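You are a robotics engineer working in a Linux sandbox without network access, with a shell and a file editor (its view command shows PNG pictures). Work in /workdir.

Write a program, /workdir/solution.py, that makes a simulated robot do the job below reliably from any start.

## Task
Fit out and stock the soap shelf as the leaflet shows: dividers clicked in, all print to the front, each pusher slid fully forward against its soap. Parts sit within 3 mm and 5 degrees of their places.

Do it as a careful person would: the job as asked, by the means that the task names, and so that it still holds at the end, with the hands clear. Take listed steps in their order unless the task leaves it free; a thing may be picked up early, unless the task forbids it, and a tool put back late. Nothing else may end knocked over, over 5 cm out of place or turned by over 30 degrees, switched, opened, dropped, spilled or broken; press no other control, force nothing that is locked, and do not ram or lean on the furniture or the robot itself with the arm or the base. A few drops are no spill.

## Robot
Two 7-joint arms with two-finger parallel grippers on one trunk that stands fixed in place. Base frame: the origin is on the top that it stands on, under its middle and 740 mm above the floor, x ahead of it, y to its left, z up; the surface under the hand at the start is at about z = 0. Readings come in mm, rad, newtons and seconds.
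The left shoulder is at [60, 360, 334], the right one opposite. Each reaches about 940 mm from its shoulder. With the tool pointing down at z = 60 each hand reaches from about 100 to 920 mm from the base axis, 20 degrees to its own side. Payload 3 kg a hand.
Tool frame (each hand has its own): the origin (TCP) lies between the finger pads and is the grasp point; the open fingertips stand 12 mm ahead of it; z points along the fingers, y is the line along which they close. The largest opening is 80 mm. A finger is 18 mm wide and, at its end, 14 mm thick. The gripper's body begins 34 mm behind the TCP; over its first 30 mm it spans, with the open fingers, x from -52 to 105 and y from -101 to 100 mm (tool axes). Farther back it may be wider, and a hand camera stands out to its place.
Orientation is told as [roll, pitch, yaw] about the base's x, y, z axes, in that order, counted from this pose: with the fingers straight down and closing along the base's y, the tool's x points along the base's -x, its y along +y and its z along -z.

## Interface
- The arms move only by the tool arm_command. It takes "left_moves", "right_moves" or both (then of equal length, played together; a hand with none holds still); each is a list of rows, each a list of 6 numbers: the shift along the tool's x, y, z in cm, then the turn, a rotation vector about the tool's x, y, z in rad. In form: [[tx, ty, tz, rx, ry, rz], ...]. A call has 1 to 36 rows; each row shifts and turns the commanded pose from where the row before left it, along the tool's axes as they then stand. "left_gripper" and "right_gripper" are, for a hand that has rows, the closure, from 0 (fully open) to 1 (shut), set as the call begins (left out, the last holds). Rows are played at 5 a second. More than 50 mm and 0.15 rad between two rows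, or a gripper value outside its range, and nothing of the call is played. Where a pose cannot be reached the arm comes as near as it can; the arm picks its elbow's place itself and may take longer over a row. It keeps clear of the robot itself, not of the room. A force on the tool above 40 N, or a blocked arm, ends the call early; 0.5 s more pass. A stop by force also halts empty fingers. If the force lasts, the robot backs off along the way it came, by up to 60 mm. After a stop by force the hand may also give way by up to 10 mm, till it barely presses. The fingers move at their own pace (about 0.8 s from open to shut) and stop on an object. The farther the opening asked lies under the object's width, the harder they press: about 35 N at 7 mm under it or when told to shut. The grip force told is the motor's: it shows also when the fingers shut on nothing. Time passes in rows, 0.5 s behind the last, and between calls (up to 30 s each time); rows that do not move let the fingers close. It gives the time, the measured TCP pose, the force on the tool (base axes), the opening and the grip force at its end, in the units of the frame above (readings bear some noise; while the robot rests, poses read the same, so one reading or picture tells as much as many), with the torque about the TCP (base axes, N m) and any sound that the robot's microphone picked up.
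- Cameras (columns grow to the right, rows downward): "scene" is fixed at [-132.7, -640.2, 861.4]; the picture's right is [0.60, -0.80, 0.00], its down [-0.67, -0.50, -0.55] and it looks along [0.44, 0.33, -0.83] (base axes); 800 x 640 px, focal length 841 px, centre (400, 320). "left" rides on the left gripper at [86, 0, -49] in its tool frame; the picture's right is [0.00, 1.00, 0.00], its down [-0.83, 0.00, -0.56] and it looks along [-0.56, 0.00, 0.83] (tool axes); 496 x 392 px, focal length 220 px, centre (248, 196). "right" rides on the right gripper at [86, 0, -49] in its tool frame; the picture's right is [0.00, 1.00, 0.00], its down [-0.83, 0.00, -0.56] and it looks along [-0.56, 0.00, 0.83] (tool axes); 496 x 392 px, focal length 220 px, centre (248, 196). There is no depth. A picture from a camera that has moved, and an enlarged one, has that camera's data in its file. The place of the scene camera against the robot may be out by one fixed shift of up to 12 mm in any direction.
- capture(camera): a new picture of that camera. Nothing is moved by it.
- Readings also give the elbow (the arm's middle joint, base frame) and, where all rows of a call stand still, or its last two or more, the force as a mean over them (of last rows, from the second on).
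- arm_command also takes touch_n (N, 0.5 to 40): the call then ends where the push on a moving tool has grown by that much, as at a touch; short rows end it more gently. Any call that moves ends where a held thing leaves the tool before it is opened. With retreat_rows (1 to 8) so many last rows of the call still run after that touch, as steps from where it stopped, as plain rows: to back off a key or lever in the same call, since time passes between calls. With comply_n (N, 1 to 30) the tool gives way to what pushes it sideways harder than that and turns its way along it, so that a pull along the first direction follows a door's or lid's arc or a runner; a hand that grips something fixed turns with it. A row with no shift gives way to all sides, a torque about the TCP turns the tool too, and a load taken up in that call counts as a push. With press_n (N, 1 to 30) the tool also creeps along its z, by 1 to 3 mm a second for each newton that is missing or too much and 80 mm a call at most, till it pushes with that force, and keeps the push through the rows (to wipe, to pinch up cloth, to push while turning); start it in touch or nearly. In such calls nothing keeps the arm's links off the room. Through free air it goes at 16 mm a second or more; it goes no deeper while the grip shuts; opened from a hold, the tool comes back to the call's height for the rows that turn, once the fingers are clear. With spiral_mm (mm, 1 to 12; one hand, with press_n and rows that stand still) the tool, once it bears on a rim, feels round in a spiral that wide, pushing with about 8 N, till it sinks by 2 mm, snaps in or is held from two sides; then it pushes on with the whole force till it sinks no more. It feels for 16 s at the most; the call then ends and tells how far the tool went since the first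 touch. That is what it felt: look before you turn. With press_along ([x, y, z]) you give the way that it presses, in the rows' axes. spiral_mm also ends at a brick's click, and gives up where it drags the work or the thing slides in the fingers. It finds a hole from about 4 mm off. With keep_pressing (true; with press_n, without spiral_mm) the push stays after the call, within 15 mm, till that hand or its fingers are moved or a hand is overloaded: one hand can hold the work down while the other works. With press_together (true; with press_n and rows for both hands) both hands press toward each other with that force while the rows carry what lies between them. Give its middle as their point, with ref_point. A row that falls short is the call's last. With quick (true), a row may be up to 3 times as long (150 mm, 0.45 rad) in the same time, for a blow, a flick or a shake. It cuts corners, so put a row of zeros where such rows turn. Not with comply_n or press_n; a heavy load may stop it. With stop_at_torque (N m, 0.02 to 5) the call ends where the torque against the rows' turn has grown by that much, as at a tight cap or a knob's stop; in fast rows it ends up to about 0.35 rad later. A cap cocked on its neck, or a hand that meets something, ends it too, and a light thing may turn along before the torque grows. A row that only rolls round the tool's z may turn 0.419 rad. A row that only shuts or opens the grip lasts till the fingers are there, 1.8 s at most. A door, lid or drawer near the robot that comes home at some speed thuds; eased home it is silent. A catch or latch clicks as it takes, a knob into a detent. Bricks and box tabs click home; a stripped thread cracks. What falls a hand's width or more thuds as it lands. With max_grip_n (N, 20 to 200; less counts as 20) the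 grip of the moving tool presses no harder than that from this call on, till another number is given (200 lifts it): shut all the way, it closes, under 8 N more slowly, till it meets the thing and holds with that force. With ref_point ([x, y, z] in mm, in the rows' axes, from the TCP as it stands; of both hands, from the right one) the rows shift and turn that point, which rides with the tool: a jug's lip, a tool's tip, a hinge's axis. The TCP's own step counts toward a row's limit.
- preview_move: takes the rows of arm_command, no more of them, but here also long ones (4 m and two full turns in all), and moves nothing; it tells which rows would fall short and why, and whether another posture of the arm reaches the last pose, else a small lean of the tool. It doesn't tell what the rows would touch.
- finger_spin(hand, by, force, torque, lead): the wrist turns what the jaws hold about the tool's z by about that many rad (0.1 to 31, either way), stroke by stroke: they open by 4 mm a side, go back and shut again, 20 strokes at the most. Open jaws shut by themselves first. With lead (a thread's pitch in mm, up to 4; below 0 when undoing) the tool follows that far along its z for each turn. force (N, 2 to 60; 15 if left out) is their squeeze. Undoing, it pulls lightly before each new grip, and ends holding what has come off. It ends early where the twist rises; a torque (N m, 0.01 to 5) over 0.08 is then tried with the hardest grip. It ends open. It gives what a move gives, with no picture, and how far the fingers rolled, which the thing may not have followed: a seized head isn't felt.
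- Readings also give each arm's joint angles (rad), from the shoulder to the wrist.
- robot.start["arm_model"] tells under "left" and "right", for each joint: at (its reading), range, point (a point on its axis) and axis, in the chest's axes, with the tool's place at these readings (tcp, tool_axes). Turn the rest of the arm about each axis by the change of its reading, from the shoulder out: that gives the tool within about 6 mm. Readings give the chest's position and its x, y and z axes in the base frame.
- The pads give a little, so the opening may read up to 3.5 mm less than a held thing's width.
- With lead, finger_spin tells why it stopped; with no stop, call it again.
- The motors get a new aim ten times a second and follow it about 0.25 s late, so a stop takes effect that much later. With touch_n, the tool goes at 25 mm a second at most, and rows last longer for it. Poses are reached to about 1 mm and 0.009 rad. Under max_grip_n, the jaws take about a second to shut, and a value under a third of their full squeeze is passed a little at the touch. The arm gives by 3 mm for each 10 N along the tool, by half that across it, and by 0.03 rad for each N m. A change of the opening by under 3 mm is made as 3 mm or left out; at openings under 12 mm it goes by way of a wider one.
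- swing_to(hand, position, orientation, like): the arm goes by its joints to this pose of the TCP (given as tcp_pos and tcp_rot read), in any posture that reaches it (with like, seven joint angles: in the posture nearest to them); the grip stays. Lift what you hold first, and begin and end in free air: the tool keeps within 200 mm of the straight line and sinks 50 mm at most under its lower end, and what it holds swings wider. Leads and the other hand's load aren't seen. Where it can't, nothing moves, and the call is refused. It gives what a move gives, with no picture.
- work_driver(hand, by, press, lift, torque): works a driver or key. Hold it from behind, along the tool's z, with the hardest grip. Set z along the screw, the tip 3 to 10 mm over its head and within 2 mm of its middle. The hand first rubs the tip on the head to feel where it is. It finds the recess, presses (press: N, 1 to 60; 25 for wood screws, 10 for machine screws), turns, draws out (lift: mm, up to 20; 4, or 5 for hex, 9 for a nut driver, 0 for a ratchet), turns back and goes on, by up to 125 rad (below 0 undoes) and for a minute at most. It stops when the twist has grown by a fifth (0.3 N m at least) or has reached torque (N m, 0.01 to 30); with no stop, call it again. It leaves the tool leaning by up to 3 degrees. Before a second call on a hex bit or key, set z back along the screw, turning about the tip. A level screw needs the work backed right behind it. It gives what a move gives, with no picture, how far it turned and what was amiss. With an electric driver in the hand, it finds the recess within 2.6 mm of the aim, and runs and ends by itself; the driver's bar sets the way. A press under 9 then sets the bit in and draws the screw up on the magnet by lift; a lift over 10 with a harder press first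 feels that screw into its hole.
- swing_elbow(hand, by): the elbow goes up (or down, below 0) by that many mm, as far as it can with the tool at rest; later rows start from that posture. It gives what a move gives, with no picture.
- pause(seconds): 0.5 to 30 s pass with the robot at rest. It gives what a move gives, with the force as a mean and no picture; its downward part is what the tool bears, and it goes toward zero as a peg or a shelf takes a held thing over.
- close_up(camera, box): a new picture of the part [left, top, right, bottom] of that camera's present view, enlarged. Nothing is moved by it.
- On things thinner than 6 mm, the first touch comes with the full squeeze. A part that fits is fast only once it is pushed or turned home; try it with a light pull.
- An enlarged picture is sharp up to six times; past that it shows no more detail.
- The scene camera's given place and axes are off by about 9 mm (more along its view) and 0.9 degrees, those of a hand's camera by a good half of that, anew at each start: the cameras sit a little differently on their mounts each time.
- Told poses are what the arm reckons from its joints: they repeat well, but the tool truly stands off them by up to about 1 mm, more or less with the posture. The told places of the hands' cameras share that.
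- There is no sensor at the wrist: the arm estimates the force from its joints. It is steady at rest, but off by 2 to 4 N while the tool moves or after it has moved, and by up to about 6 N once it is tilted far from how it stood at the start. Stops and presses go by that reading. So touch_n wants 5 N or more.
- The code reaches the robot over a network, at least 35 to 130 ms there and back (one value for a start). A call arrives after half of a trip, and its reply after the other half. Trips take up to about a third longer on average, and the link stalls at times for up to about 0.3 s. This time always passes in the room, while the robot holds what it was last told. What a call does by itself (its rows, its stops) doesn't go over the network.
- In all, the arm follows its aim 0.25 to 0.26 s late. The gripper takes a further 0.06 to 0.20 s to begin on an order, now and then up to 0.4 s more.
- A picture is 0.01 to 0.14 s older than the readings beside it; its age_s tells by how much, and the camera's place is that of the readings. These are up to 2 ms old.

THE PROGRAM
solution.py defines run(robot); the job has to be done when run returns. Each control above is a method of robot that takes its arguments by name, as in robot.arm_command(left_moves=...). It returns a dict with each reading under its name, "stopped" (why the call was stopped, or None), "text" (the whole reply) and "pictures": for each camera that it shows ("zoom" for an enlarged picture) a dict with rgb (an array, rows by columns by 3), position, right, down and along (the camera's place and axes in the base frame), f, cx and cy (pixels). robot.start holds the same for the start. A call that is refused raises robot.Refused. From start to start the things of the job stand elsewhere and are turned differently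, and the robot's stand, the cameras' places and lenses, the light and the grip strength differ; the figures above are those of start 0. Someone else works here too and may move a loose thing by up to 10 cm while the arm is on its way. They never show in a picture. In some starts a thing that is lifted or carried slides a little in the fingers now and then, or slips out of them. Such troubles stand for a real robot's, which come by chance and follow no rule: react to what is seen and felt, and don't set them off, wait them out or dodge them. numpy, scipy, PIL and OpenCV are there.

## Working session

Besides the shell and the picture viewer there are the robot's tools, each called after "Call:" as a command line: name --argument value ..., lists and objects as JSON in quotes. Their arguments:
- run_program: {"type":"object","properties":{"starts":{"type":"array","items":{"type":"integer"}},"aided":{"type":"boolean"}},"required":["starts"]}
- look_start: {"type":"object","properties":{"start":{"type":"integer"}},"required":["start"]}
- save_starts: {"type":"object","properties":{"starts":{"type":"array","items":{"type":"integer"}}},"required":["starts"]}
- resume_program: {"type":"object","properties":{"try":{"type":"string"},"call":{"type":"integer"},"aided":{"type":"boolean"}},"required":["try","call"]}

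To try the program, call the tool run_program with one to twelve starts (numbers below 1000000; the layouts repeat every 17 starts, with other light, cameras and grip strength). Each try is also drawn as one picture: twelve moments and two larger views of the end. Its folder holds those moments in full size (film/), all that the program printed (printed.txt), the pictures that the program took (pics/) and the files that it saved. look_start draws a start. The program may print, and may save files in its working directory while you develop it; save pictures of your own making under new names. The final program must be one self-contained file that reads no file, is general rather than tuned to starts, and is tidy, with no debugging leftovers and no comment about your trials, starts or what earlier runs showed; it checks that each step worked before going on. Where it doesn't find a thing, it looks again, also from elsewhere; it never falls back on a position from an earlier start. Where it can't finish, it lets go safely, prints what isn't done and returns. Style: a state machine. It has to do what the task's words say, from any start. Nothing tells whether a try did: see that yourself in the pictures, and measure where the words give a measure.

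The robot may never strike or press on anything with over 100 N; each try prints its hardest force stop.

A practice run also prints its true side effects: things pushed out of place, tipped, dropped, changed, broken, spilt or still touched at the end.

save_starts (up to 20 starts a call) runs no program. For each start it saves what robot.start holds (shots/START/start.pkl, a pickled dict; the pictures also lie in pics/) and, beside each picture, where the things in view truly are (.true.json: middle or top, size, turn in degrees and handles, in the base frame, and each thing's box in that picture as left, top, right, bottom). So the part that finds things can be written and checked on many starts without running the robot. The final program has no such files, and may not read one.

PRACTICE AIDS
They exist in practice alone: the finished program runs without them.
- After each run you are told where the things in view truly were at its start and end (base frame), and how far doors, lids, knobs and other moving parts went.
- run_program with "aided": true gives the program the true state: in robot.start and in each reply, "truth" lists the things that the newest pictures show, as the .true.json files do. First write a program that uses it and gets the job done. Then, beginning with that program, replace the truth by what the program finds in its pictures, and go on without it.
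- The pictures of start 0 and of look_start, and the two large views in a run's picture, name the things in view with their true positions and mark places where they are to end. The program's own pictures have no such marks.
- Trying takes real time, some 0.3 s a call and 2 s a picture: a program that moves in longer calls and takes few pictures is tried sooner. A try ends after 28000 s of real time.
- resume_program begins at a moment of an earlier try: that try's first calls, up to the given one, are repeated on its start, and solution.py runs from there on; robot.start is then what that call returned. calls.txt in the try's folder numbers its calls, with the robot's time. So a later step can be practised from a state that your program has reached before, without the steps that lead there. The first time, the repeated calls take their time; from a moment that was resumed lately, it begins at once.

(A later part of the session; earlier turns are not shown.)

```bash
cd /workdir && cat src/45_fallen.py src/50_arms.py
```

```text
def paints_of(thing):
    """The paints that a thing shows, its own first."""
    return {DIVIDER: ['white', 'slate'], STOP: ['slate', 'white'], SIGN: ['red', 'white', 'rose'],
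            BOX: [thing.flavour, 'white', 'slate'], TICKET: [thing.flavour, 'white'],
            PUSHER: ['orange', 'red'], RACK: [], HOLDER: [], STAND: []
            }.get(thing.shape, ['white', 'slate'])


class Hunt:
    """The search for a part in any pose, by the patches of its paint that nothing else explains."""

    def __init__(self, views, part, things):
        self.views, self.shape = views, part.shape
        self.blocks = blocks_of(things)
        self.maps = [self.votes(view, part, things) for view in views]

    def votes(self, view, part, things):
        """Pictures of the known things' depth, and of what speaks for (+1) or against the part."""
        paint, owners = paints_of(part)[0], [t for t in things for _ in t.shape.blocks]
        depth, number = view.render(self.blocks + view.hands)
        hands = len(view.hands)
        alike = [paint in paints_of(t) for t in owners] + [True] * hands + [False]
        printed = [t.shape is LEAFLET or t.shape is BOX and t.flavour == paint for t in owners]
        printed = np.array(printed + [False] * (hands + 1))
        surface = np.array([k + 1 if t.shape is SHELF else 0 for k, t in enumerate(owners)]
                           + [0] * (hands + 1))
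        patches = view.cue('patches')
        counts = np.zeros((patches.max() + 1, len(surface)))
        np.add.at(counts, (patches, surface[number]), np.array(alike)[number])
        explained = counts.max(1) > 0.75 * np.bincount(patches.ravel())
        nearest = ndimage.distance_transform_edt(patches == 0, return_indices=True)[1]
        news = np.float32(~explained[patches[tuple(nearest)]] & ~printed[number])
        own = view.cue(paint)
        if part.shape in (BOX, TICKET, SIGN):
            print_on_it = cv2.dilate(own * news, np.ones((15, 15), np.uint8)) * view.cue('white')
            own = np.maximum(view.cue('whole ' + paint), print_on_it)
        return cv2.erode(depth, np.ones((3, 3), np.uint8)), own * (1 + 1.2 * news) - 1.2

    def lookup(self, k, local, votes):
        """The votes at points in a camera's frame, and whether the points are in sight."""
        view, z = self.views[k], np.maximum(local[..., 2], 1)
        u, v = ((local[..., j] * np.float32(view.f) / z + np.float32(view.centre[j] + 0.5)) for j in (0, 1))
        inside = (u > 0) & (u < view.size[0]) & (v > 0) & (v < view.size[1])
        pixel = np.int32(v * inside) * view.size[0] + np.int32(u * inside)
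        return votes.ravel()[pixel], inside & (z < self.maps[k][0].ravel()[pixel] + 3)

    def blurred(self, width, around):
        """The pictures of the votes, smoothed over so many mm at that point."""
        return [cv2.GaussianBlur(votes, (0, 0), np.clip(
                    width * view.f / np.linalg.norm(around - view.pose[:3, 3]), 0.5, 12))
                for view, (_, votes) in zip(self.views, self.maps)]

    def seeds(self, around, reach, count):
        """The points in space that most of the views speak for."""
        grid = np.mgrid[-reach:reach:7, -reach:reach:7, 2:120:9].reshape(3, -1).T + around * (1, 1, 0)
        total, seen = np.zeros((2, len(grid)))
        for k, votes in enumerate(self.blurred(5, around)):
            vote, sight = self.lookup(k, np.float32(apply(inverse(self.views[k].pose), grid)), votes)
            total, seen = total + vote * sight, seen + sight
        worth, found = total / (seen + 1), []
        for _ in range(count):
            best = grid[worth.argmax()]
            found.append(best)
            worth[np.linalg.norm(grid - best, axis=1) < 28] = -9
        return np.array(found)

    def worth(self, rots, middles, blurred, solids):
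        """How much the votes speak for each pose, less for sinking into things or floating."""
        points, normals = self.shape.skin
        points, total = points - np.float32(self.shape.middle), 0
        for k, votes in enumerate(blurred):
            seat = np.float32(inverse(self.views[k].pose))
            turned, shifts = (seat[:3, :3] @ rots).swapaxes(1, 2), np.float32(apply(seat, middles))
            area = np.maximum(-times(turned, unit(shifts)) @ normals.T, 0)
            vote, sight = self.lookup(k, points @ turned + shifts[:, None], votes)
            total += (area * vote * sight).sum(1)
        outer = np.r_[points[::6], np.float32(self.shape.corners - self.shape.middle) * 0.9]
        outer = outer @ rots.swapaxes(1, 2) + middles[:, None]
        gap = np.minimum(solids.distance(outer), outer[..., 2])
        return (total / len(blurred) / (abs(normals).sum(0).max() / 2)
                - 0.03 * np.clip(-gap, 0, 3).mean(1) - 0.01 * np.maximum(gap.min(1) - 5, 0))

    def roam(self, seeds, solids):
        """Poses that start in all attitudes at the seeds and improve by ever smaller random steps."""
        random, size = np.random.default_rng(0), np.linalg.norm(self.shape.high - self.shape.low)
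        square = Rotation.create_group('O').as_matrix()[random.integers(24, size=1600)]
        rots = np.float32(np.r_[turn(Z, random.uniform(0, 7, 1600)) @ square,
                                Rotation.from_quat(random.normal(size=(800, 4))).as_matrix()])
        middles = np.float32(seeds[random.integers(len(seeds), size=2400)]
                             + random.normal(0, size / 8, (2400, 3)) * (1, 1, 0.3))
        for scale in (1, 0.8, 0.6, 0.45, 0.3, 0.2, 0.15, 0.1, 0.05, 0.03):
            keep, brood = int(4 + 66 * scale), int(min(30 / scale, 100))
            blurred = self.blurred(4 * scale, seeds[0])
            best = np.argsort(-self.worth(rots, middles, blurred, solids))[:keep]
            noise = random.normal(0, scale, (keep * brood, 6)) * (random.random((keep * brood, 6)) < 0.5)
            noise[::brood] = 0
            turns = np.float32(Rotation.from_rotvec(noise[:, 3:] * 0.35).as_matrix())
            rots = turns @ rots[best].repeat(brood, 0)
            middles = middles[best].repeat(brood, 0) + np.float32(noise[:, :3] * size / 7)
            worth = self.worth(rots, middles, blurred, solids).reshape(keep, brood)
            best = worth.argmax(1) + brood * np.arange(keep)
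            rots, middles = rots[best], middles[best]
        poses = np.tile(np.eye(4), (len(rots), 1, 1))
        poses[:, :3, :3], poses[:, :3, 3] = orthonormal(np.float64(rots)), middles
        return list(poses @ frame(*-self.shape.middle))

    def run(self, around, reach, guesses):
        """The likeliest pose near a point or at one of the guesses, or None if none is likely."""
        shape, seeds = self.shape, self.seeds(around, reach, 4)
        spots = np.array([*seeds, *(pose[:3, 3] for pose in guesses)])
        near = Solids(self.blocks).gaps(spots).min(0) < np.linalg.norm(shape.high - shape.low)
        solids = Solids([TABLE] + list(itertools.compress(self.blocks, near)))
        poses = self.roam(seeds, solids)
        if shape is STOP:
            poses += [pose @ frame(y=23, z=23, roll=np.pi / 2) for pose in poses[:2]]
        fits = [Fit(self.views, shape, pose, (5, 5, 5, 0.12, 0.12, 0.12), self.blocks, shape.middle)
                for pose in poses + guesses]
        poses = np.float32([fit.pose @ frame(*shape.middle) for fit in fits])
        worth = self.worth(poses[:, :3, :3], poses[:, :3, 3], self.blurred(0.3, seeds[0]), solids)
        support = np.array([fit.support for fit in fits])
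        best = (worth + support * ramp(worth, 0, 0.1)).argmax()
        DEV.log('   hunt', [(round(float(s), 2), round(float(f), 2)) for s, f in zip(worth, support)])  # dev
        DEV.fit('hunt', fits[best])  # dev
        return fits[best].pose if worth[best] > 0.06 and support[best] > 0.55 else None


# -------------------------------------------------------------------------------------- arms

SAFE_Z = 125.0                     # hands and loads travel with their lowest point above this
STILL = [0.0] * 6


def above(tool, height):
    """The pose so far over a tool pose, setting out square to the line along which it closes."""
    return frame(*(height * Z - min(height, 40) * tool[2, 1] * tool[:3, 1])) @ tool


def behind(tool, distance):
    return tool @ frame(z=-distance)


def path_from(tool, length, way=above):
    return [way(tool, part) for part in np.linspace(0, length, int(length / 22) + 2)]


def rows_through(poses):
    return [(step_of(inverse(a) @ b) * (0.1, 0.1, 0.1, 1, 1, 1)).tolist()
            for a, b in zip(poses, poses[1:])]


class Trouble(Exception):
    """A step did not go as it should."""


class Slip(Trouble):
    """What a hand held has left its fingers."""


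class Space:
    """How much room the postures of one arm leave to the things and to the robot itself."""

    def __init__(self, arm, things, on_tool, other_q=None):
        self.chain, self.on_tool = arm.chain, on_tool
        self.solids = Solids([(t.pose, block) for t in things
                              for block in (t.shape.blocks if t.host is None else [t.shape.bounds])])
        other_q = arm.other.q if other_q is None else other_q
        centres, self.other_radii = arm.other.chain.balls(other_q[None], arm.other.balls())
        self.other_centres = centres[0]
        self.other_radii[2] += 20
        link = np.r_[self.chain.ball_link, np.full(len(on_tool), 7)]
        self.pairs = np.nonzero((link[:, None] >= 5) & (link <= 1)
                                | (link[:, None] == 7) & (link <= 3))
        self.swinging = np.arange(len(link)) >= 4
        self.hand, self.other_hand = link == 7, len(self.chain.ball_link)

    def room(self, q, floor=0.0, hand=True):
        """The least gap of each posture. Without hand, it may near the things and the other hand."""
        centres, radii = self.chain.balls(q, self.on_tool)
        judged = self.swinging if hand else self.swinging & ~self.hand
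        things = np.minimum(self.solids.distance(centres[:, judged]), centres[:, judged, 2] - floor)
        other = cdist(centres.reshape(-1, 3), self.other_centres) - self.other_radii
        other = other.reshape(len(q), len(radii), -1)
        if not hand:
            other[:, self.hand, self.other_hand - 2:] = np.inf
            other[:, self.other_hand - 2:, self.other_hand:] = np.inf
        other = other.min(2)
        a, b = self.pairs
        own = np.linalg.norm(centres[:, a] - centres[:, b], axis=2) - radii[a] - radii[b]
        return np.min([(things - radii[judged]).min(1), (other - radii).min(1) - 28,
                       own.min(1) + 5], 0)

    def lowest(self, q):
        centres, radii = self.chain.balls(q, self.on_tool)
        return (centres[..., 2] - radii).min(1)

    def postures(self, path):
        """Postures at the end of a path of tool poses that rows can follow, and their costs."""
        q = self.chain.solve(path[0])
        cost = np.zeros(len(q))
        for k, pose in enumerate(path):
            if len(q):
                before = q
                q, arrived = self.chain.follow(q, pose)
                slack, swing = self.chain.slack(q).min(1), abs(q - before).max(1)
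                last = k == len(path) - 1
                room = self.room(q, hand=last) if last or k % 3 == 0 else np.full(len(q), 99)
                cost = np.maximum(cost, 3 * ramp(slack, 0.25, 0.03) + 3 * ramp(room, 30, 0)
                                  + 3 * ramp(swing, 0.1, 0.3))
                good = arrived & (slack > 0.03) & (room > 3) & (swing < 0.3)
                q, cost = q[good], cost[good]
        return q, cost + 0.25 * abs(q[:, 4]) + 0.2 * abs(q[:, 2])

    def lift(self, tool, foot, rim):
        """The cost of working at a tool pose, and how far to rise from it before travelling."""
        best = np.inf, None
        for penalty, height in ((0, max(SAFE_Z, rim + 50)), (2, rim + 50), (3.5, rim + 20)):
            if penalty < best[0] and len(self.chain.solve(tool)):
                cost = penalty + self.postures(path_from(tool, height - foot))[1].min(initial=np.inf)
                best = min(best, (cost, height - foot), key=lambda option: option[0])
        return best

    def route(self, start, goal, refused):
        """Postures to swing through, by the shortest free way among random stepping stones."""
        ends = np.array([start, goal])
        floor = min(SAFE_Z - 25, self.lowest(ends).min() - 20)
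        at_ends = self.room(ends, floor) - 2

        def free(q):
            away = abs(q[:, None] - ends).max(2)
            return self.room(q, floor) > np.minimum(25, (at_ends + 40 * away).min(1))

        def passable(a, b):
            line = np.linspace(a, b, int(abs(b - a).max() / 0.03) + 2)
            banned = any(abs(line - q).max(1).min() < 0.15 for q in refused)
            return not banned and free(line[::6]).all() and free(line).all()

        random, stones, known = np.random.default_rng(len(refused)), ends, {}
        for spread in (0.15, 0.3, 0.5, 0.8, 1.2, 0.4):
            new = start + (goal - start) * np.clip(random.uniform(-0.2, 1.2, (120, 1)), 0, 1)
            new = new + random.normal(0, spread, new.shape)
            new = new[self.chain.slack(new).min(1) > 0.08]
            stones = np.r_[stones, new[free(new)][:35]]
            length = np.linalg.norm(stones[:, None] - stones, axis=2) + 0.05
            for edge in (edge for edge, passes in known.items() if not passes):
                length[edge] = length[edge[::-1]] = 0
            for _ in range(150):
                total, after = dijkstra(length, indices=1, return_predecessors=True)
                if not np.isfinite(total[0]):
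                    break
                way = [0]
                while way[-1] != 1:
                    edge = (way[-1], after[way[-1]])
                    if edge not in known:
                        known[edge] = passable(*stones[list(edge)])
                    if not known[edge]:
                        length[edge] = length[edge[::-1]] = 0
                        break
                    way.append(edge[1])
                else:
                    return stones[way]
        return None


class Arm:
    """One arm with its hand and camera: its last readings and its plain moves."""

    def __init__(self, robot, side):
        self.robot, self.side = robot, side
        self.chain, self.camera = Chain(robot.start, side), Camera(robot.start['pictures'][side])
        self.other = self.load = self.grip = None
        self.read(robot.start)
        self.outward = 1 if side == 'left' else -1
        rests = np.concatenate([
            self.chain.solve(frame(x, y * self.outward, z, 0.9 * self.outward) @ FINGERS_DOWN, 360)
            for x, y, z in ((270, 620, 430), (310, 670, 360))])
        self.rests = rests[(self.chain.slack(rests).min(1) > 0.3) & (abs(rests[:, 4]) < 0.5)
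                           & (rests[:, 1] < -0.15)]

    def read(self, reply):
        self.q = np.array(reply[self.side + '_joint angles'], float)
        self.width = reply[self.side + '_gripper_width']
        self.force = np.array(reply[self.side + '_ft_force'], float)
        roll, pitch, yaw = reply[self.side + '_tcp_rot']
        self.pose = frame(*reply[self.side + '_tcp_pos'], yaw, pitch, roll) @ FINGERS_DOWN

    def heed(self, reply):
        """Take in a reply, and make sure that the hands still hold what they held."""
        self.told, stopped = reply['text'], reply['stopped']
        DEV.reply(self, reply)  # dev
        if 'left the tool' in self.told:
            reply = self.robot.pause(seconds=1.5)
        for arm in (self, self.other):
            arm.read(reply)
        for arm in (self, self.other):
            if arm.load and arm.width < 0.4 * arm.grip.width:
                raise Slip(f'the {arm.load.name} has slipped out of the {arm.side} hand')
        return stopped

    def balls(self, width=None, shape=None, seat=None):
        """The hand and what it holds as balls in the tool frame: as now, or as planned."""
        if width is None:
            width = self.width
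            shape, seat = (self.load.shape, self.load.seat) if self.load else (None, None)
        if shape is None:
            return hand_balls(width)
        held = shape.balls()
        return np.r_[hand_balls(width), np.c_[apply(seat, held[:, :3]), held[:, 3]]]

    def rest_for(self, *poses):
        """The nearest resting posture that leaves the other hand room above these poses."""
        above = [(*pose[:2, 3], z) for pose in poses for z in (150, 250, 350)] or [(0, 0, 5000)]
        centres, radii = self.chain.balls(self.rests, hand_balls(0))
        room = (np.linalg.norm(centres[:, :, None] - above, axis=3).min(2) - radii).min(1)
        worth = np.minimum(room, 190) - 10 * abs(self.rests - self.q).max(1)
        return self.rests[worth.argmax()]

    def command(self, rows, **options):
        return self.heed(self.robot.arm_command(**{self.side + '_moves': rows}, **options))

    def glide(self, target, pace=30.0, **options):
        """Move the tool straight to a pose, by so many mm a row. Tells why it stopped, if so."""
        distance, angle = apart(self.pose, target)
        count = min(34, int(max(distance / pace, angle / 0.1)) + 1)
        rows = rows_through([between(self.pose, target, k / count) for k in range(count + 1)])
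        stopped = self.command(rows + [STILL] * 2, **options)
        DEV.glide(self, target, stopped, options)  # dev
        return stopped

    def move(self, target, pace=30.0):
        """Glide through free air."""
        if self.glide(target, pace) or apart(self.pose, target)[0] > 5:
            raise Trouble(f'the {self.side} hand did not get where it should')

    def can_follow(self, path):
        moves = {self.side + '_moves': rows_through([self.pose, *path])}
        text = self.robot.preview_move(**moves)['text']
        if 'every row is in reach' not in text: DEV.log('   preview', text[:200])  # dev
        return 'every row is in reach' in text

    def jaws(self, width, force=200):
        closure = float(np.clip(1 - width / 80, 0, 1))
        self.command([STILL] * 7, max_grip_n=force, **{self.side + '_gripper': closure})

    def swing(self, q, pose):
        angles = np.array(angles_of(pose @ FINGERS_DOWN))
        stopped = self.heed(self.robot.swing_to(hand=self.side, position=pose[:3, 3].tolist(),
                                                orientation=angles.tolist(), like=q.tolist()))
        DEV.swing(self, q, pose, stopped)  # dev
        if stopped:
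            raise Trouble(f'the {self.side} arm was stopped on its way')

    def astray(self, q):
        """Whether some link is far from where that posture has it."""
        here, there = self.chain.balls(np.array([self.q, q]), hand_balls(0))[0][:, 4:]
        return np.linalg.norm(here - there, axis=1).max() > 45

    def travel(self, things, goal, pose):
        """Swing to a posture, round the things, in hops short enough to keep to the route."""
        space, refused = Space(self, things, self.balls()), []
        for _ in range(6):
            way = space.route(self.q, goal, refused)
            if way is None:
                return False
            hops = [q for a, b in zip(way, way[1:])
                    for q in np.linspace(a, b, int(abs(b - a).max() / 0.9) + 2)[1:]]
            for q in hops:
                halfway = (self.q + q) / 2
                try:
                    self.swing(q, pose if q is hops[-1] else self.chain.tool_pose(q))
                except self.robot.Refused as why:
                    DEV.log('refused', why, self.q, q)  # dev
                    refused.append(halfway)
                    break
                if self.astray(q):
                    break
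            else:
                return True
        return False

    def look(self, points=None, box=None):
        """A picture of the hand's camera: whole, or enlarged to some points or a box."""
        if points is not None:
            box = self.camera.window(self.pose, points)
        if box is None or box[2] - box[0] > 0.9 * self.camera.size[0]:
            picture = self.robot.capture(camera=self.side)['pictures'][self.side]
        else:
            picture = self.robot.close_up(camera=self.side, box=box)['pictures']['zoom']
        in_the_way = hand_shape(self.width, camera=False).placed(self.pose) + self.other.blocks()
        return View(picture, self.camera, self.pose[:3, 3], in_the_way)

    def blocks(self):
        centres, radii = self.chain.balls(self.q[None], np.zeros((0, 4)))
        links = [(frame(*c), 0.85 * r * np.tile((-1, 1), 3)) for c, r in zip(centres[0], radii)]
        return links + hand_shape(self.width).placed(self.pose)

    def look_widely(self):
        """The whole view, as four enlarged pictures that overlap a little."""
        width, height = self.camera.size
        w, h = int(0.53 * width), int(0.53 * height)
        return [self.look(box=[int(x), int(y), int(x + w), int(y + h)])
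                for x in (0, width - w) for y in (0, height - h)]
```

```bash
cd /workdir && cat src/60_scene.py src/65_plans.py
```

```text
# ------------------------------------------------------------------------ what stands where

FACING_ROBOT = np.radians(np.arange(-60, 61, 2))
ANY_WAY = np.radians(np.arange(-90, 90, 10))
STORED_LOOKS = {DIVIDER: ('ridge', (56,)), STOP: ('dark', (22, 34, 46)),
                TICKET: ('flavour', (22, 33)), SIGN: ('red', (112, 130, 150))}


class Scene:
    """All that is known of the things on the table, and how they are found in pictures."""

    def __init__(self):
        self.shelf = Thing('shelf', SHELF, None)
        self.leaflet = Thing('leaflet', LEAFLET, None)
        self.rack = Thing('rack', RACK, None)
        self.holder = Thing('holder', HOLDER, None)
        self.stand = Thing('stand', STAND, None)
        self.pushers = [Thing(f'{f} pusher', PUSHER, frame(PUSHER_HOME, y, RUNNER_Z), self.shelf, f)
                        for f, y in LANE_Y.items()]
        self.boxes = [Thing(f'{f} soap', BOX, None, None, f) for f in FLAVOURS * 2]
        self.parts = self.boxes + [Thing('sign', SIGN, frame(z=STORED_Z), self.stand)]
        self.parts += [Thing('divider', DIVIDER, frame(0, y, STORED_Z), self.rack)
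                       for y in (-54, -18, 18, 54)]
        self.parts += [Thing('front stop', STOP, frame(x, 0, STORED_Z), self.holder)
                       for x in (20, 60, 100)]
        self.parts += [Thing('ticket', TICKET, frame(x, 0, STORED_Z), self.holder)
                       for x in (-100, -60, -20)]
        self.fixtures = [Thing('post', POST, frame()), Thing('boom', BOOM, frame(z=105, pitch=-0.227)),
                         Thing('wall', Shape([(0, 50, -900, 900, 0, 900)], spacing=500), frame(740))]
        self.fixtures += [Thing('arm base', ARM_BASE, frame(60, y)) for y in (360, -360)]

    def things(self, *without):
        """The things whose place is known and that no hand holds."""
        every = [self.shelf, self.leaflet, self.rack, self.holder, self.stand]
        every += self.fixtures + self.pushers + self.parts
        return [t for t in every if t not in without and t.host not in without and t.stands()]

    def contents(self, host):
        return [part for part in self.parts if part.host is host]

    def near(self, pose, *without):
        """Blocks of the things that may hide something at this pose."""
        held = [part for part in self.parts if part.held() and part not in without]
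        return blocks_of(t for t in self.things(*without) + held
                         if np.linalg.norm(t.pose[:2, 3] - pose[:2, 3]) < 350)

    def vacant(self, ground, *without):
        """The cells of the ground that other things do not take up."""
        taken = [(t.pose, t.shape.bounds + (0, 0, 0, 0, -50, 50)) for t in self.things(*without)
                 if t.host is None and t.name not in ('post', 'boom', 'leaflet')]
        if self.leaflet.stands():
            taken.append((self.leaflet.pose @ inverse(LEAFLET_SEAT), (0, 400, -210, 210, 0, 50)))
        return ground.clear_of(taken, 8)

    def best_fit(self, views, shape, spots, spread, blocks_without, least):
        fits = [(score, Fit(views, shape, pose, spread, self.near(pose, *blocks_without)))
                for score, pose in spots]
        DEV.log('   candidates', [(round(float(s), 2), round(float(f.support), 2), f.pose[:2, 3].round()) for s, f in fits])  # dev
        fits = [(score + fit.support, fit) for score, fit in fits
                if score > least and fit.support > 0.5]
        return max(fits, key=lambda entry: entry[0])[1].pose if fits else None

    def find_shelf(self, views, ground):
        strip = ground.column(views, 'green', [STRIP_Z]), [(-124.5, -108.5, -112, 112)]
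        score, pose = ground.spots([strip], 12, FACING_ROBOT, 1, 60)[0]
        fits = [Fit([view], SHELF, pose, (20, 25, 9, 0.02, 0.02, 0.06),
                    blocks_of(self.pushers + self.contents(self.shelf)) if self.shelf.stands() else [])
                for view in views]
        fit = max(fits, key=lambda fit: fit.support * min(fit.visible, 400))
        DEV.log('   shelf', round(score, 2), round(fit.support, 2), fit.visible)  # dev
        if score > 0.2 and fit.support > 0.7 and fit.visible > 120:
            return on_table(fit.pose)
        return None

    def find_leaflet(self, views, ground):
        behind = ground.xy[..., 0] > self.shelf.pose[0, 3] + 100
        foot = ground.column(views, 'whole white', [8]), [(0, 20, -210, 210)]
        spots = ground.spots([foot], 24, FACING_ROBOT[15:-15], 4, 60, behind)
        return self.best_fit(views, LEAFLET, [(s, pose @ LEAFLET_SEAT) for s, pose in spots],
                             (10, 35, 4, 0, 0.02, 0.04), [self.leaflet], 0.3)

    def find_holder(self, holder, views, ground):
        """The rack, the holder or the stand, by the parts that are still in it."""
        contents, footprints = self.contents(holder), []
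        for shape, (cue, heights) in STORED_LOOKS.items():
            top = np.add(max(shape.blocks, key=lambda block: block[5])[:4], (-1, 1, -1, 1))
            tops = [top + part.seat[:2, 3].repeat(2) for part in contents if part.shape is shape]
            if tops:
                footprints.append((ground.column(views, cue, heights), tops))
        spots = ground.spots(footprints, 14, FACING_ROBOT, 3, 15, self.vacant(ground, holder))
        along = {RACK: (20, 6), HOLDER: (6, 10), STAND: (6, 25)}[holder.shape]
        return self.best_fit(views, Group(contents), spots, (*along, 0, 0, 0, 0.06), [holder], 0.15)

    def find_box(self, box, views, ground):
        column = ground.column(views, 'whole ' + box.flavour, (10, 44, 80))
        spots = ground.spots([(column, [BOX.bounds[:4]])], 10, ANY_WAY, 2, 25,
                             self.vacant(ground, box))
        return self.best_fit(views, BOX, spots, (7, 7, 0, 0, 0, 0.3), [box], 0.3)

    def find(self, thing, views, ground):
        """Look for a thing that stands on the table, and note its pose if it is there."""
        if thing.shape is BOX:
            pose = self.find_box(thing, views, ground)
        elif thing in (self.rack, self.holder, self.stand):
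            pose = self.find_holder(thing, views, ground)
        else:
            pose = (self.find_shelf if thing is self.shelf else self.find_leaflet)(views, ground)
        DEV.found(thing, pose)  # dev
        if pose is not None:
            thing.put(pose, None)
            if thing.shape is BOX:
                thing.flips = BOX.flips(Z)
                self.orient(thing, views)
        return pose is not None

    def orient(self, part, views):
        """Of the poses that look alike in outline, keep those that the print allows."""
        if len(part.flips) > 1:
            blocks = self.near(part.pose, part)
            scores = np.array([read_print(views, part, part.pose @ flip, blocks)
                               for flip in part.flips])
            order = np.argsort(-np.nan_to_num(scores, nan=0.3), kind='stable')
            if scores[order[0]] > 0.45 and not scores[order[1]] > scores[order[0]] - 0.18:
                order = order[:1]
            elif np.isnan(scores).any():
                order = [k for k in order if not scores[k] < 0.3]
            DEV.log('   orient', part.name, scores, order)  # dev
            first = part.flips[order[0]]
            part.seat = part.seat @ first
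            part.flips = [inverse(first) @ part.flips[k] for k in order]

    def lose(self, part, *also_at):
        part.last_seen = [part.pose, *also_at]
        part.seat = part.host = None

    def lost(self):
        return [part for part in self.parts if part.seat is None]

    def hunt(self, part, views, around, reach):
        """Look for a part in any attitude, and note its pose if it is there."""
        pose = Hunt(views, part, self.things(part)).run(around, reach, part.last_seen)
        if pose is None:
            return False
        part.put(pose, None)
        flips = part.shape.flips(*((Z,) if part.shape in (DIVIDER, SIGN) else (X, Y, Z)))
        flips.sort(key=lambda flip: -np.trace((pose @ flip)[:3, :3].T @ part.last_seen[-1][:3, :3]))
        part.seat = pose @ flips[0]
        part.flips = [inverse(flips[0]) @ flip for flip in flips[:4 if part.shape in PRINTS else 1]]
        self.orient(part, views)
        DEV.found(part, part.pose)  # dev
        return True

    def sight(self, host, views, spread):
        """Correct the pose of the shelf or of a holder. Gives the fit, or None if it isn't there."""
        contents = self.contents(host)
        if host is self.shelf:
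            shape, blocks = SHELF, blocks_of(self.pushers + contents)
        else:
            shape, blocks = Group(contents), blocks_of([host])
        fit = Fit(views, shape, host.pose, spread, self.near(host.pose, host) + blocks)
        DEV.fit(host.name, fit)  # dev
        if fit.support < 0.6:
            return None
        host.seat = on_table(fit.pose)
        return fit

    def gone(self, part, views):
        """Whether the pictures show the place where a part should be, but not the part."""
        fit = Fit(views, part.shape, part.pose, (4, 4, 2, 0.03, 0.03, 0.08),
                  self.near(part.pose, part), part.shape.middle)
        DEV.log('   review', part.name, part.pose[:2, 3].round(), round(float(fit.support), 2), fit.visible)  # dev
        return fit.visible > 0.3 * len(part.shape.points) and fit.support < 0.5

    def review(self, views, around, reach):
        """Bring the things near a point up to date. Parts that have left their pose become lost."""
        def within(thing):
            return np.linalg.norm(thing.pose[:2, 3] - around[:2]) < reach

        for host in filter(within, (self.shelf, self.rack, self.holder, self.stand)):
            if host is self.shelf or self.contents(host):
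                if self.sight(host, views, (10, 10, 1, 0, 0, 0.08)) is None:
                    x, y = host.pose[:2, 3]
                    self.find(host, views, Ground(x - 300, x + 300, y - 300, y + 300, 3.0))
        for part in [p for p in self.parts if p.stands() and within(p) and self.gone(p, views)]:
            self.lose(part)

    def name_tickets(self, views):
        """Give each ticket in the holder the flavour whose colour it shows."""
        tickets = [part for part in self.contents(self.holder) if part.shape is TICKET]
        face = np.mgrid[-1.6:2:3.2, -24:25:4, 16:33:4].reshape(3, -1).T
        share = np.zeros((len(tickets), len(FLAVOURS)))
        for (k, ticket), view in itertools.product(enumerate(tickets), views):
            pixels, seen = view.sees(apply(ticket.pose, face), self.near(ticket.pose))
            share[k] += [sample(view.cue(flavour), pixels)[seen].sum() for flavour in FLAVOURS]
        best = max(itertools.permutations(range(3)), key=lambda order: share[range(3), order].sum())
        DEV.log('   tickets', share.round(), best)  # dev
        for ticket, k in zip(tickets, best):
            ticket.flavour, ticket.name = FLAVOURS[k], FLAVOURS[k] + ' ticket'


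# ------------------------------------------------------------------- the leaflet and the grips

class Place:
    """Where the leaflet wants a part: its seat in the shelf, and the height at which it enters."""

    def __init__(self, name, shape, x, y, z, rim, flavour=None):
        self.name, self.shape, self.flavour = name, shape, flavour
        self.seat, self.rim, self.part = frame(x, y, z), rim, None

    def takes(self, part):
        return (part.shape, part.flavour) == (self.shape, self.flavour)

    def filled(self):
        return self.part is not None and self.part.stands() and self.part.host is not None


def leaflet_steps():
    """The places in the leaflet's order. Within one list the order is free."""
    def boxes(x, which):
        return [Place(f'{which} {f} soap', BOX, x, y, RUNNER_Z, 64, f) for f, y in LANE_Y.items()]

    def tickets(*flavours):
        return [Place(f'{f} ticket', TICKET, TICKET_X, LANE_Y[f], SEAT_Z, STRIP_Z, f)
                for f in flavours]

    return [[Place('divider', DIVIDER, 0, y, SEAT_Z, RAIL_Z) for y in DIVIDER_Y],
            [Place('front stop', STOP, STOP_X, y, SEAT_Z, RAIL_Z) for y in LANE_Y.values()],
            boxes(LANE_FRONT + 20, 'first'), boxes(LANE_FRONT + 76, 'second'),
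            [Place(f'{f} pusher', PUSHER, LANE_FRONT + 64, y, RUNNER_Z, None, f)
             for f, y in LANE_Y.items()],
            tickets('rose', 'ocean'), tickets('lemon'),
            [Place('sign', SIGN, SIGN_X, 0, SEAT_Z, RAIL_Z)]]


class Grip:
    """One way of holding a part: the tool's pose in the part's frame, and the openings it needs.

    Grips of one kind differ only by a shift. A pinch takes a plate that lies flat by its edges.
    """

    def __init__(self, tool, width, overlap, kind, cost, pinch, gentle):
        self.tool, self.width, self.overlap = tool, width, overlap
        self.kind, self.cost, self.pinch, self.force = kind, cost, pinch, 20 if gentle else 200
        self.wide, self.loose = (width + 14, width + 9) if width < 10 else (width + 16, width + 7)

    def at(self, seat):
        """This grip as it has turned out, with the part at that seat in the hand."""
        grip = copy.copy(self)
        grip.tool = inverse(seat)
        return grip

    def squared(self, seat):
        """A part's seat in the hand after the fingers have squared it up between them."""
        return nudge(step_of(seat @ self.tool) * (1, 0, 1, 0, 1, 0)) @ inverse(self.tool)


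def block_grips(shape, block, up, across):
    """Grips that come onto one face of a block and close along one of its axes."""
    limits = np.reshape(block, (3, 2))
    face = np.eye(4)
    face[:3, :3] = np.column_stack([np.cross(up, across), across, -up])
    length, width, depth = np.diff(limits)[:, 0] @ abs(face[:3, :3])
    face[:3, 3] = limits.mean(1) + up * depth / 2
    pinch, edgewise = depth < 10, shape is not BOX and width > 10
    if pinch:
        overlaps = {13: 0.5, 8: 0.7, 5: 1, 2.6: 2}
    else:
        overlaps = {TICKET: {13: 0, 9: 1, 6.5: 2}, BOX: {24: 0, 17: 1}}.get(shape, {21: 0, 15: 0.8, 10: 1.8})
    leans = (5, 10, 17, 26) if shape is TICKET and not pinch else (12, 24, 36)
    asides = () if length < 10 else (25, 50) if length > 100 else (length / 2 - 7 if pinch else length / 4,)
    leans, asides = ((0, *values, *np.negative(values)) for values in (leans, asides))
    for overlap, lean, aside in itertools.product(overlaps, leans, asides):
        tip = overlap - pinch * 9 * abs(np.sin(np.radians(lean)))
        if tip > 0.5:
            tool = behind(face @ frame(aside, 0, tip, pitch=np.radians(lean)), 12)
            cost = (overlaps[overlap] + abs(lean) / (5 if overlap < 3 else 18) + abs(aside) / 15
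                    + 2 * (width > 55) + 1.5 * (edgewise != (shape is TICKET)))
            grip = Grip(tool, round(width), overlap, (*up, *across, lean), cost, pinch, edgewise)
            grip.label = '%s/%s o%g l%d a%d' % (*('zyx.XYZ'[int(v @ (1, 2, 3)) + 3] for v in (up, across)), overlap, lean, aside)  # dev
            yield grip


@functools.cache
def grips(shape):
    """All the ways in which a part may be held, the best liked first."""
    blocks = [(-72, 72, -1.5, 1.5, 2, 52)] if shape is DIVIDER else shape.blocks
    axes = [*np.eye(3), *-np.eye(3)]
    every = [grip for block, up, across in itertools.product(blocks, axes, axes)
             if up @ across == 0 and np.subtract(block[1::2], block[0::2]) @ abs(across) < 60
             for grip in block_grips(shape, block, up, across)]
    if len(shape.blocks) > 1 or shape is BOX:
        every = [g for g in every if gap(shape, [np.eye(4)], [(hand_shape(g.width + 5), g.tool)]) > 2]
    return sorted(every, key=lambda grip: grip.cost)


def hands_agree(giving, taking):
    """Whether one hand can take a part from the other, and that one then draw back."""
    if giving.tool[:3, 2] @ taking.tool[:3, 2] > 0.55:
        return False
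    giver, taker = hand_shape(giving.loose), hand_shape(taking.wide)
    return (gap(taker, [behind(taking.tool, back) for back in (0, 15, 35)], [(giver, giving.tool)]) > 4
            and gap(giver, [behind(giving.tool, back) for back in (15, 35)], [(taker, taking.tool)]) > 4)


Leg = collections.namedtuple('Leg', 'cost arm grip opening short lift')
HAND_OVER_COST = 6.0


class Planner:
    """The ways of bringing a part to its place: in one hand, or passed from hand to hand.

    A leg is one hand's work at one end, 'take' or 'give'. Where the fingers have no room beside a
    seated ticket, they give it so many mm short of its seat.
    """

    def __init__(self, arms, busy, things, part, goal, rim, barred):
        self.arms, self.busy, self.things, self.part, self.barred = arms, busy, things, part, barred
        self.poses = {'take': part.pose, 'give': goal}
        lies_on = part.host.shape.height if part.stands() and part.host else part.shape.foot(part.pose)
        self.rims = {'take': lies_on, 'give': rim}
        self.rests = {arm: arm.other.rest_for(part.pose, goal) for arm in arms}
        self.fits, self.efforts = {}, {}

    def room(self, tool, opening, heights):
        hand, poses = hand_shape(opening), [above(tool, height) for height in heights]
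        near = [(t.shape, t.pose) for t in self.things
                if Solids(t.shape.placed(t.pose)).distance(tool[:3, 3] + 50 * Z) < 170]
        return min(hand.foot(poses[0]), gap(hand, poses, near) if near else np.inf)

    def fit(self, end, grip):
        """Cost, opening and shortfall with which the hand has room at one end; None if it has none."""
        tool = self.poses[end] @ grip.tool
        if tool[2, 2] > -0.62:
            return None
        if end == 'take':
            for penalty, opening in ((0, grip.wide), (1.5, grip.loose)):
                room = self.room(tool, opening, (2.5 * grip.pinch, 12, 25, 50, 75))
                if room > 1.8:
                    return penalty + 3 * ramp(room, 8, 2), opening, 0
        elif self.room(tool, grip.loose, (7 if self.part.shape is TICKET else 0, 30, 60)) > 0.8:
            short = next(s for s in range(8) if self.room(tool, grip.loose, (s,)) > 0.8)
            return short / 3, grip.loose, short
        return None

    def leg(self, end, arm, grip):
        if (end, arm, grip.kind) in self.barred:
            return None
        if (end, grip) not in self.fits:
            self.fits[end, grip] = self.fit(end, grip)
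        if self.fits[end, grip] is None:
            return None
        cost, opening, short = self.fits[end, grip]
        key, pose, shape = (end, arm, grip.kind, grip.overlap), self.poses[end], self.part.shape
        if key not in self.efforts:
            space = Space(arm, self.things, arm.balls(grip.wide, shape, inverse(grip.tool)), self.rests[arm])
            self.efforts[key] = space.lift(pose @ grip.tool, shape.foot(pose), self.rims[end])
        effort, lift = self.efforts[key]
        return Leg(cost + effort, arm, grip, opening, short, lift) if lift else None

    def direct(self):
        """The cost and the legs of the best way in one hand."""
        best = np.inf, []
        for grip, arm in itertools.product(grips(self.part.shape), self.arms):
            cost, legs = grip.cost + 0.4 * (arm is not self.busy), []
            for end in ('take', 'give'):
                tilted = (self.poses['give'] @ grip.tool)[2, 2] > -0.62
                leg = None if tilted or cost + 1 > best[0] else self.leg(end, arm, grip)
                cost, legs = cost + (leg.cost if leg else np.inf), legs + [leg]
            if cost < best[0]:
                best = cost, legs
        return best

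    @functools.cache
    def legs(self, end, arm):
        """The best legs of an arm at one end."""
        found = []
        for grip in grips(self.part.shape):
            if len(found) >= 30 and grip.cost > found[0][0] + 1:
                break
            leg = self.leg(end, arm, grip)
            if leg:
                bisect.insort(found, (grip.cost + leg.cost, leg), key=lambda entry: entry[0])
        return found[:40]

    def onward(self, arm, grip, twice):
        """The cost and the legs of the best hand-over that leads from a hold to the place."""
        if not twice:
            return next(((HAND_OVER_COST + cost, [leg]) for cost, leg in self.legs('give', arm.other)
                         if ('pass', grip.kind, leg.grip.kind) not in self.barred
                         and hands_agree(grip, leg.grip)), (np.inf, []))
        firm = [g for g in grips(self.part.shape) if g.kind[-1] == 0 and g.overlap > 7
                and ('pass', grip.kind, g.kind) not in self.barred]
        for middle in (g for g in firm if hands_agree(grip, g)):
            cost, legs = self.onward(arm.other, middle, False)
            if legs:
                first = Leg(0, arm.other, middle, middle.wide, 0, 0)
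                return HAND_OVER_COST + middle.cost + cost, [first] + legs
        return np.inf, []

    def relayed(self):
        """The cost and the legs of the best way with hand-overs."""
        takes = sorted((entry for arm in self.arms for entry in self.legs('take', arm)),
                       key=lambda entry: entry[0])
        best = np.inf, []
        for twice, (cost, leg) in itertools.product((False, True), takes):
            if cost + HAND_OVER_COST * (1 + twice) + 1 < best[0]:
                more, legs = self.onward(leg.arm, leg.grip, twice)
                if cost + more < best[0]:
                    best = cost + more, [leg] + legs
        return best


def viewpoint(target, distance, yaw, lean):
    """The tool pose from which the camera has a point in the clear part of its view."""
    pose = frame(yaw=yaw, pitch=np.radians(lean)) @ FINGERS_DOWN
    pose[:3, 3] = target - pose[:3, :3] @ ((86, 0, -49) + distance * np.array([-0.34, 0, 0.94]))
    return pose


def meetings(giver, tools, things):
    """Poses of a held part at which the other hand can come to one of these tool poses on it.

    Each is given as the giver's posture and pose and that tool pose, the most comfortable first.
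    """
    random, taker, own = np.random.default_rng(0), giver.other, inverse(giver.load.seat)
    solids, found = Solids(blocks_of(things)), []
    for _ in range(400):
        tool = tools[random.integers(len(tools))]
        half = np.arccos(np.clip(own[:3, 2] @ tool[:3, 2], -1, 1)) / 2
        facing = turn(X, np.array([-half, half]) * giver.outward) @ -Z
        rot = Rotation.align_vectors(facing, [own[:3, 2], tool[:3, 2]] + random.normal(0, 0.05, (2, 3)))[0]
        pose = frame(*random.uniform((280, -200, 200), (480, 200, 320)),
                     *random.uniform(-1, 1, 3) * (0.9, 0.6, 0.7))
        pose = pose @ nudge(np.r_[0, 0, 0, rot.as_rotvec()]) @ frame(*-giver.load.shape.middle)
        giver_space = Space(giver, things, giver.balls(), taker.rest_for(pose))
        postures, costs = giver_space.postures(path_from(pose @ own, 90, behind)[::-1])
        if len(costs):
            q = postures[costs.argmin()]
            taker_space = Space(taker, things, taker.balls(), q)
            more = taker_space.postures(path_from(pose @ tool, 110, behind))[1].min(initial=np.inf)
            over_things = ramp(solids.distance(pose[:3, 3] * (1, 1, 0)), 120, 0)
            if np.isfinite(more):
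                found.append((costs.min() + more + 2 * over_things + pose[2, 3] / 150, q, pose @ own, tool))
        if len(found) == 12:
            break
    DEV.log('   meetings', _, [round(float(f[0]), 1) for f in found])  # dev
    return [entry[1:] for entry in sorted(found, key=lambda entry: entry[0])]
```

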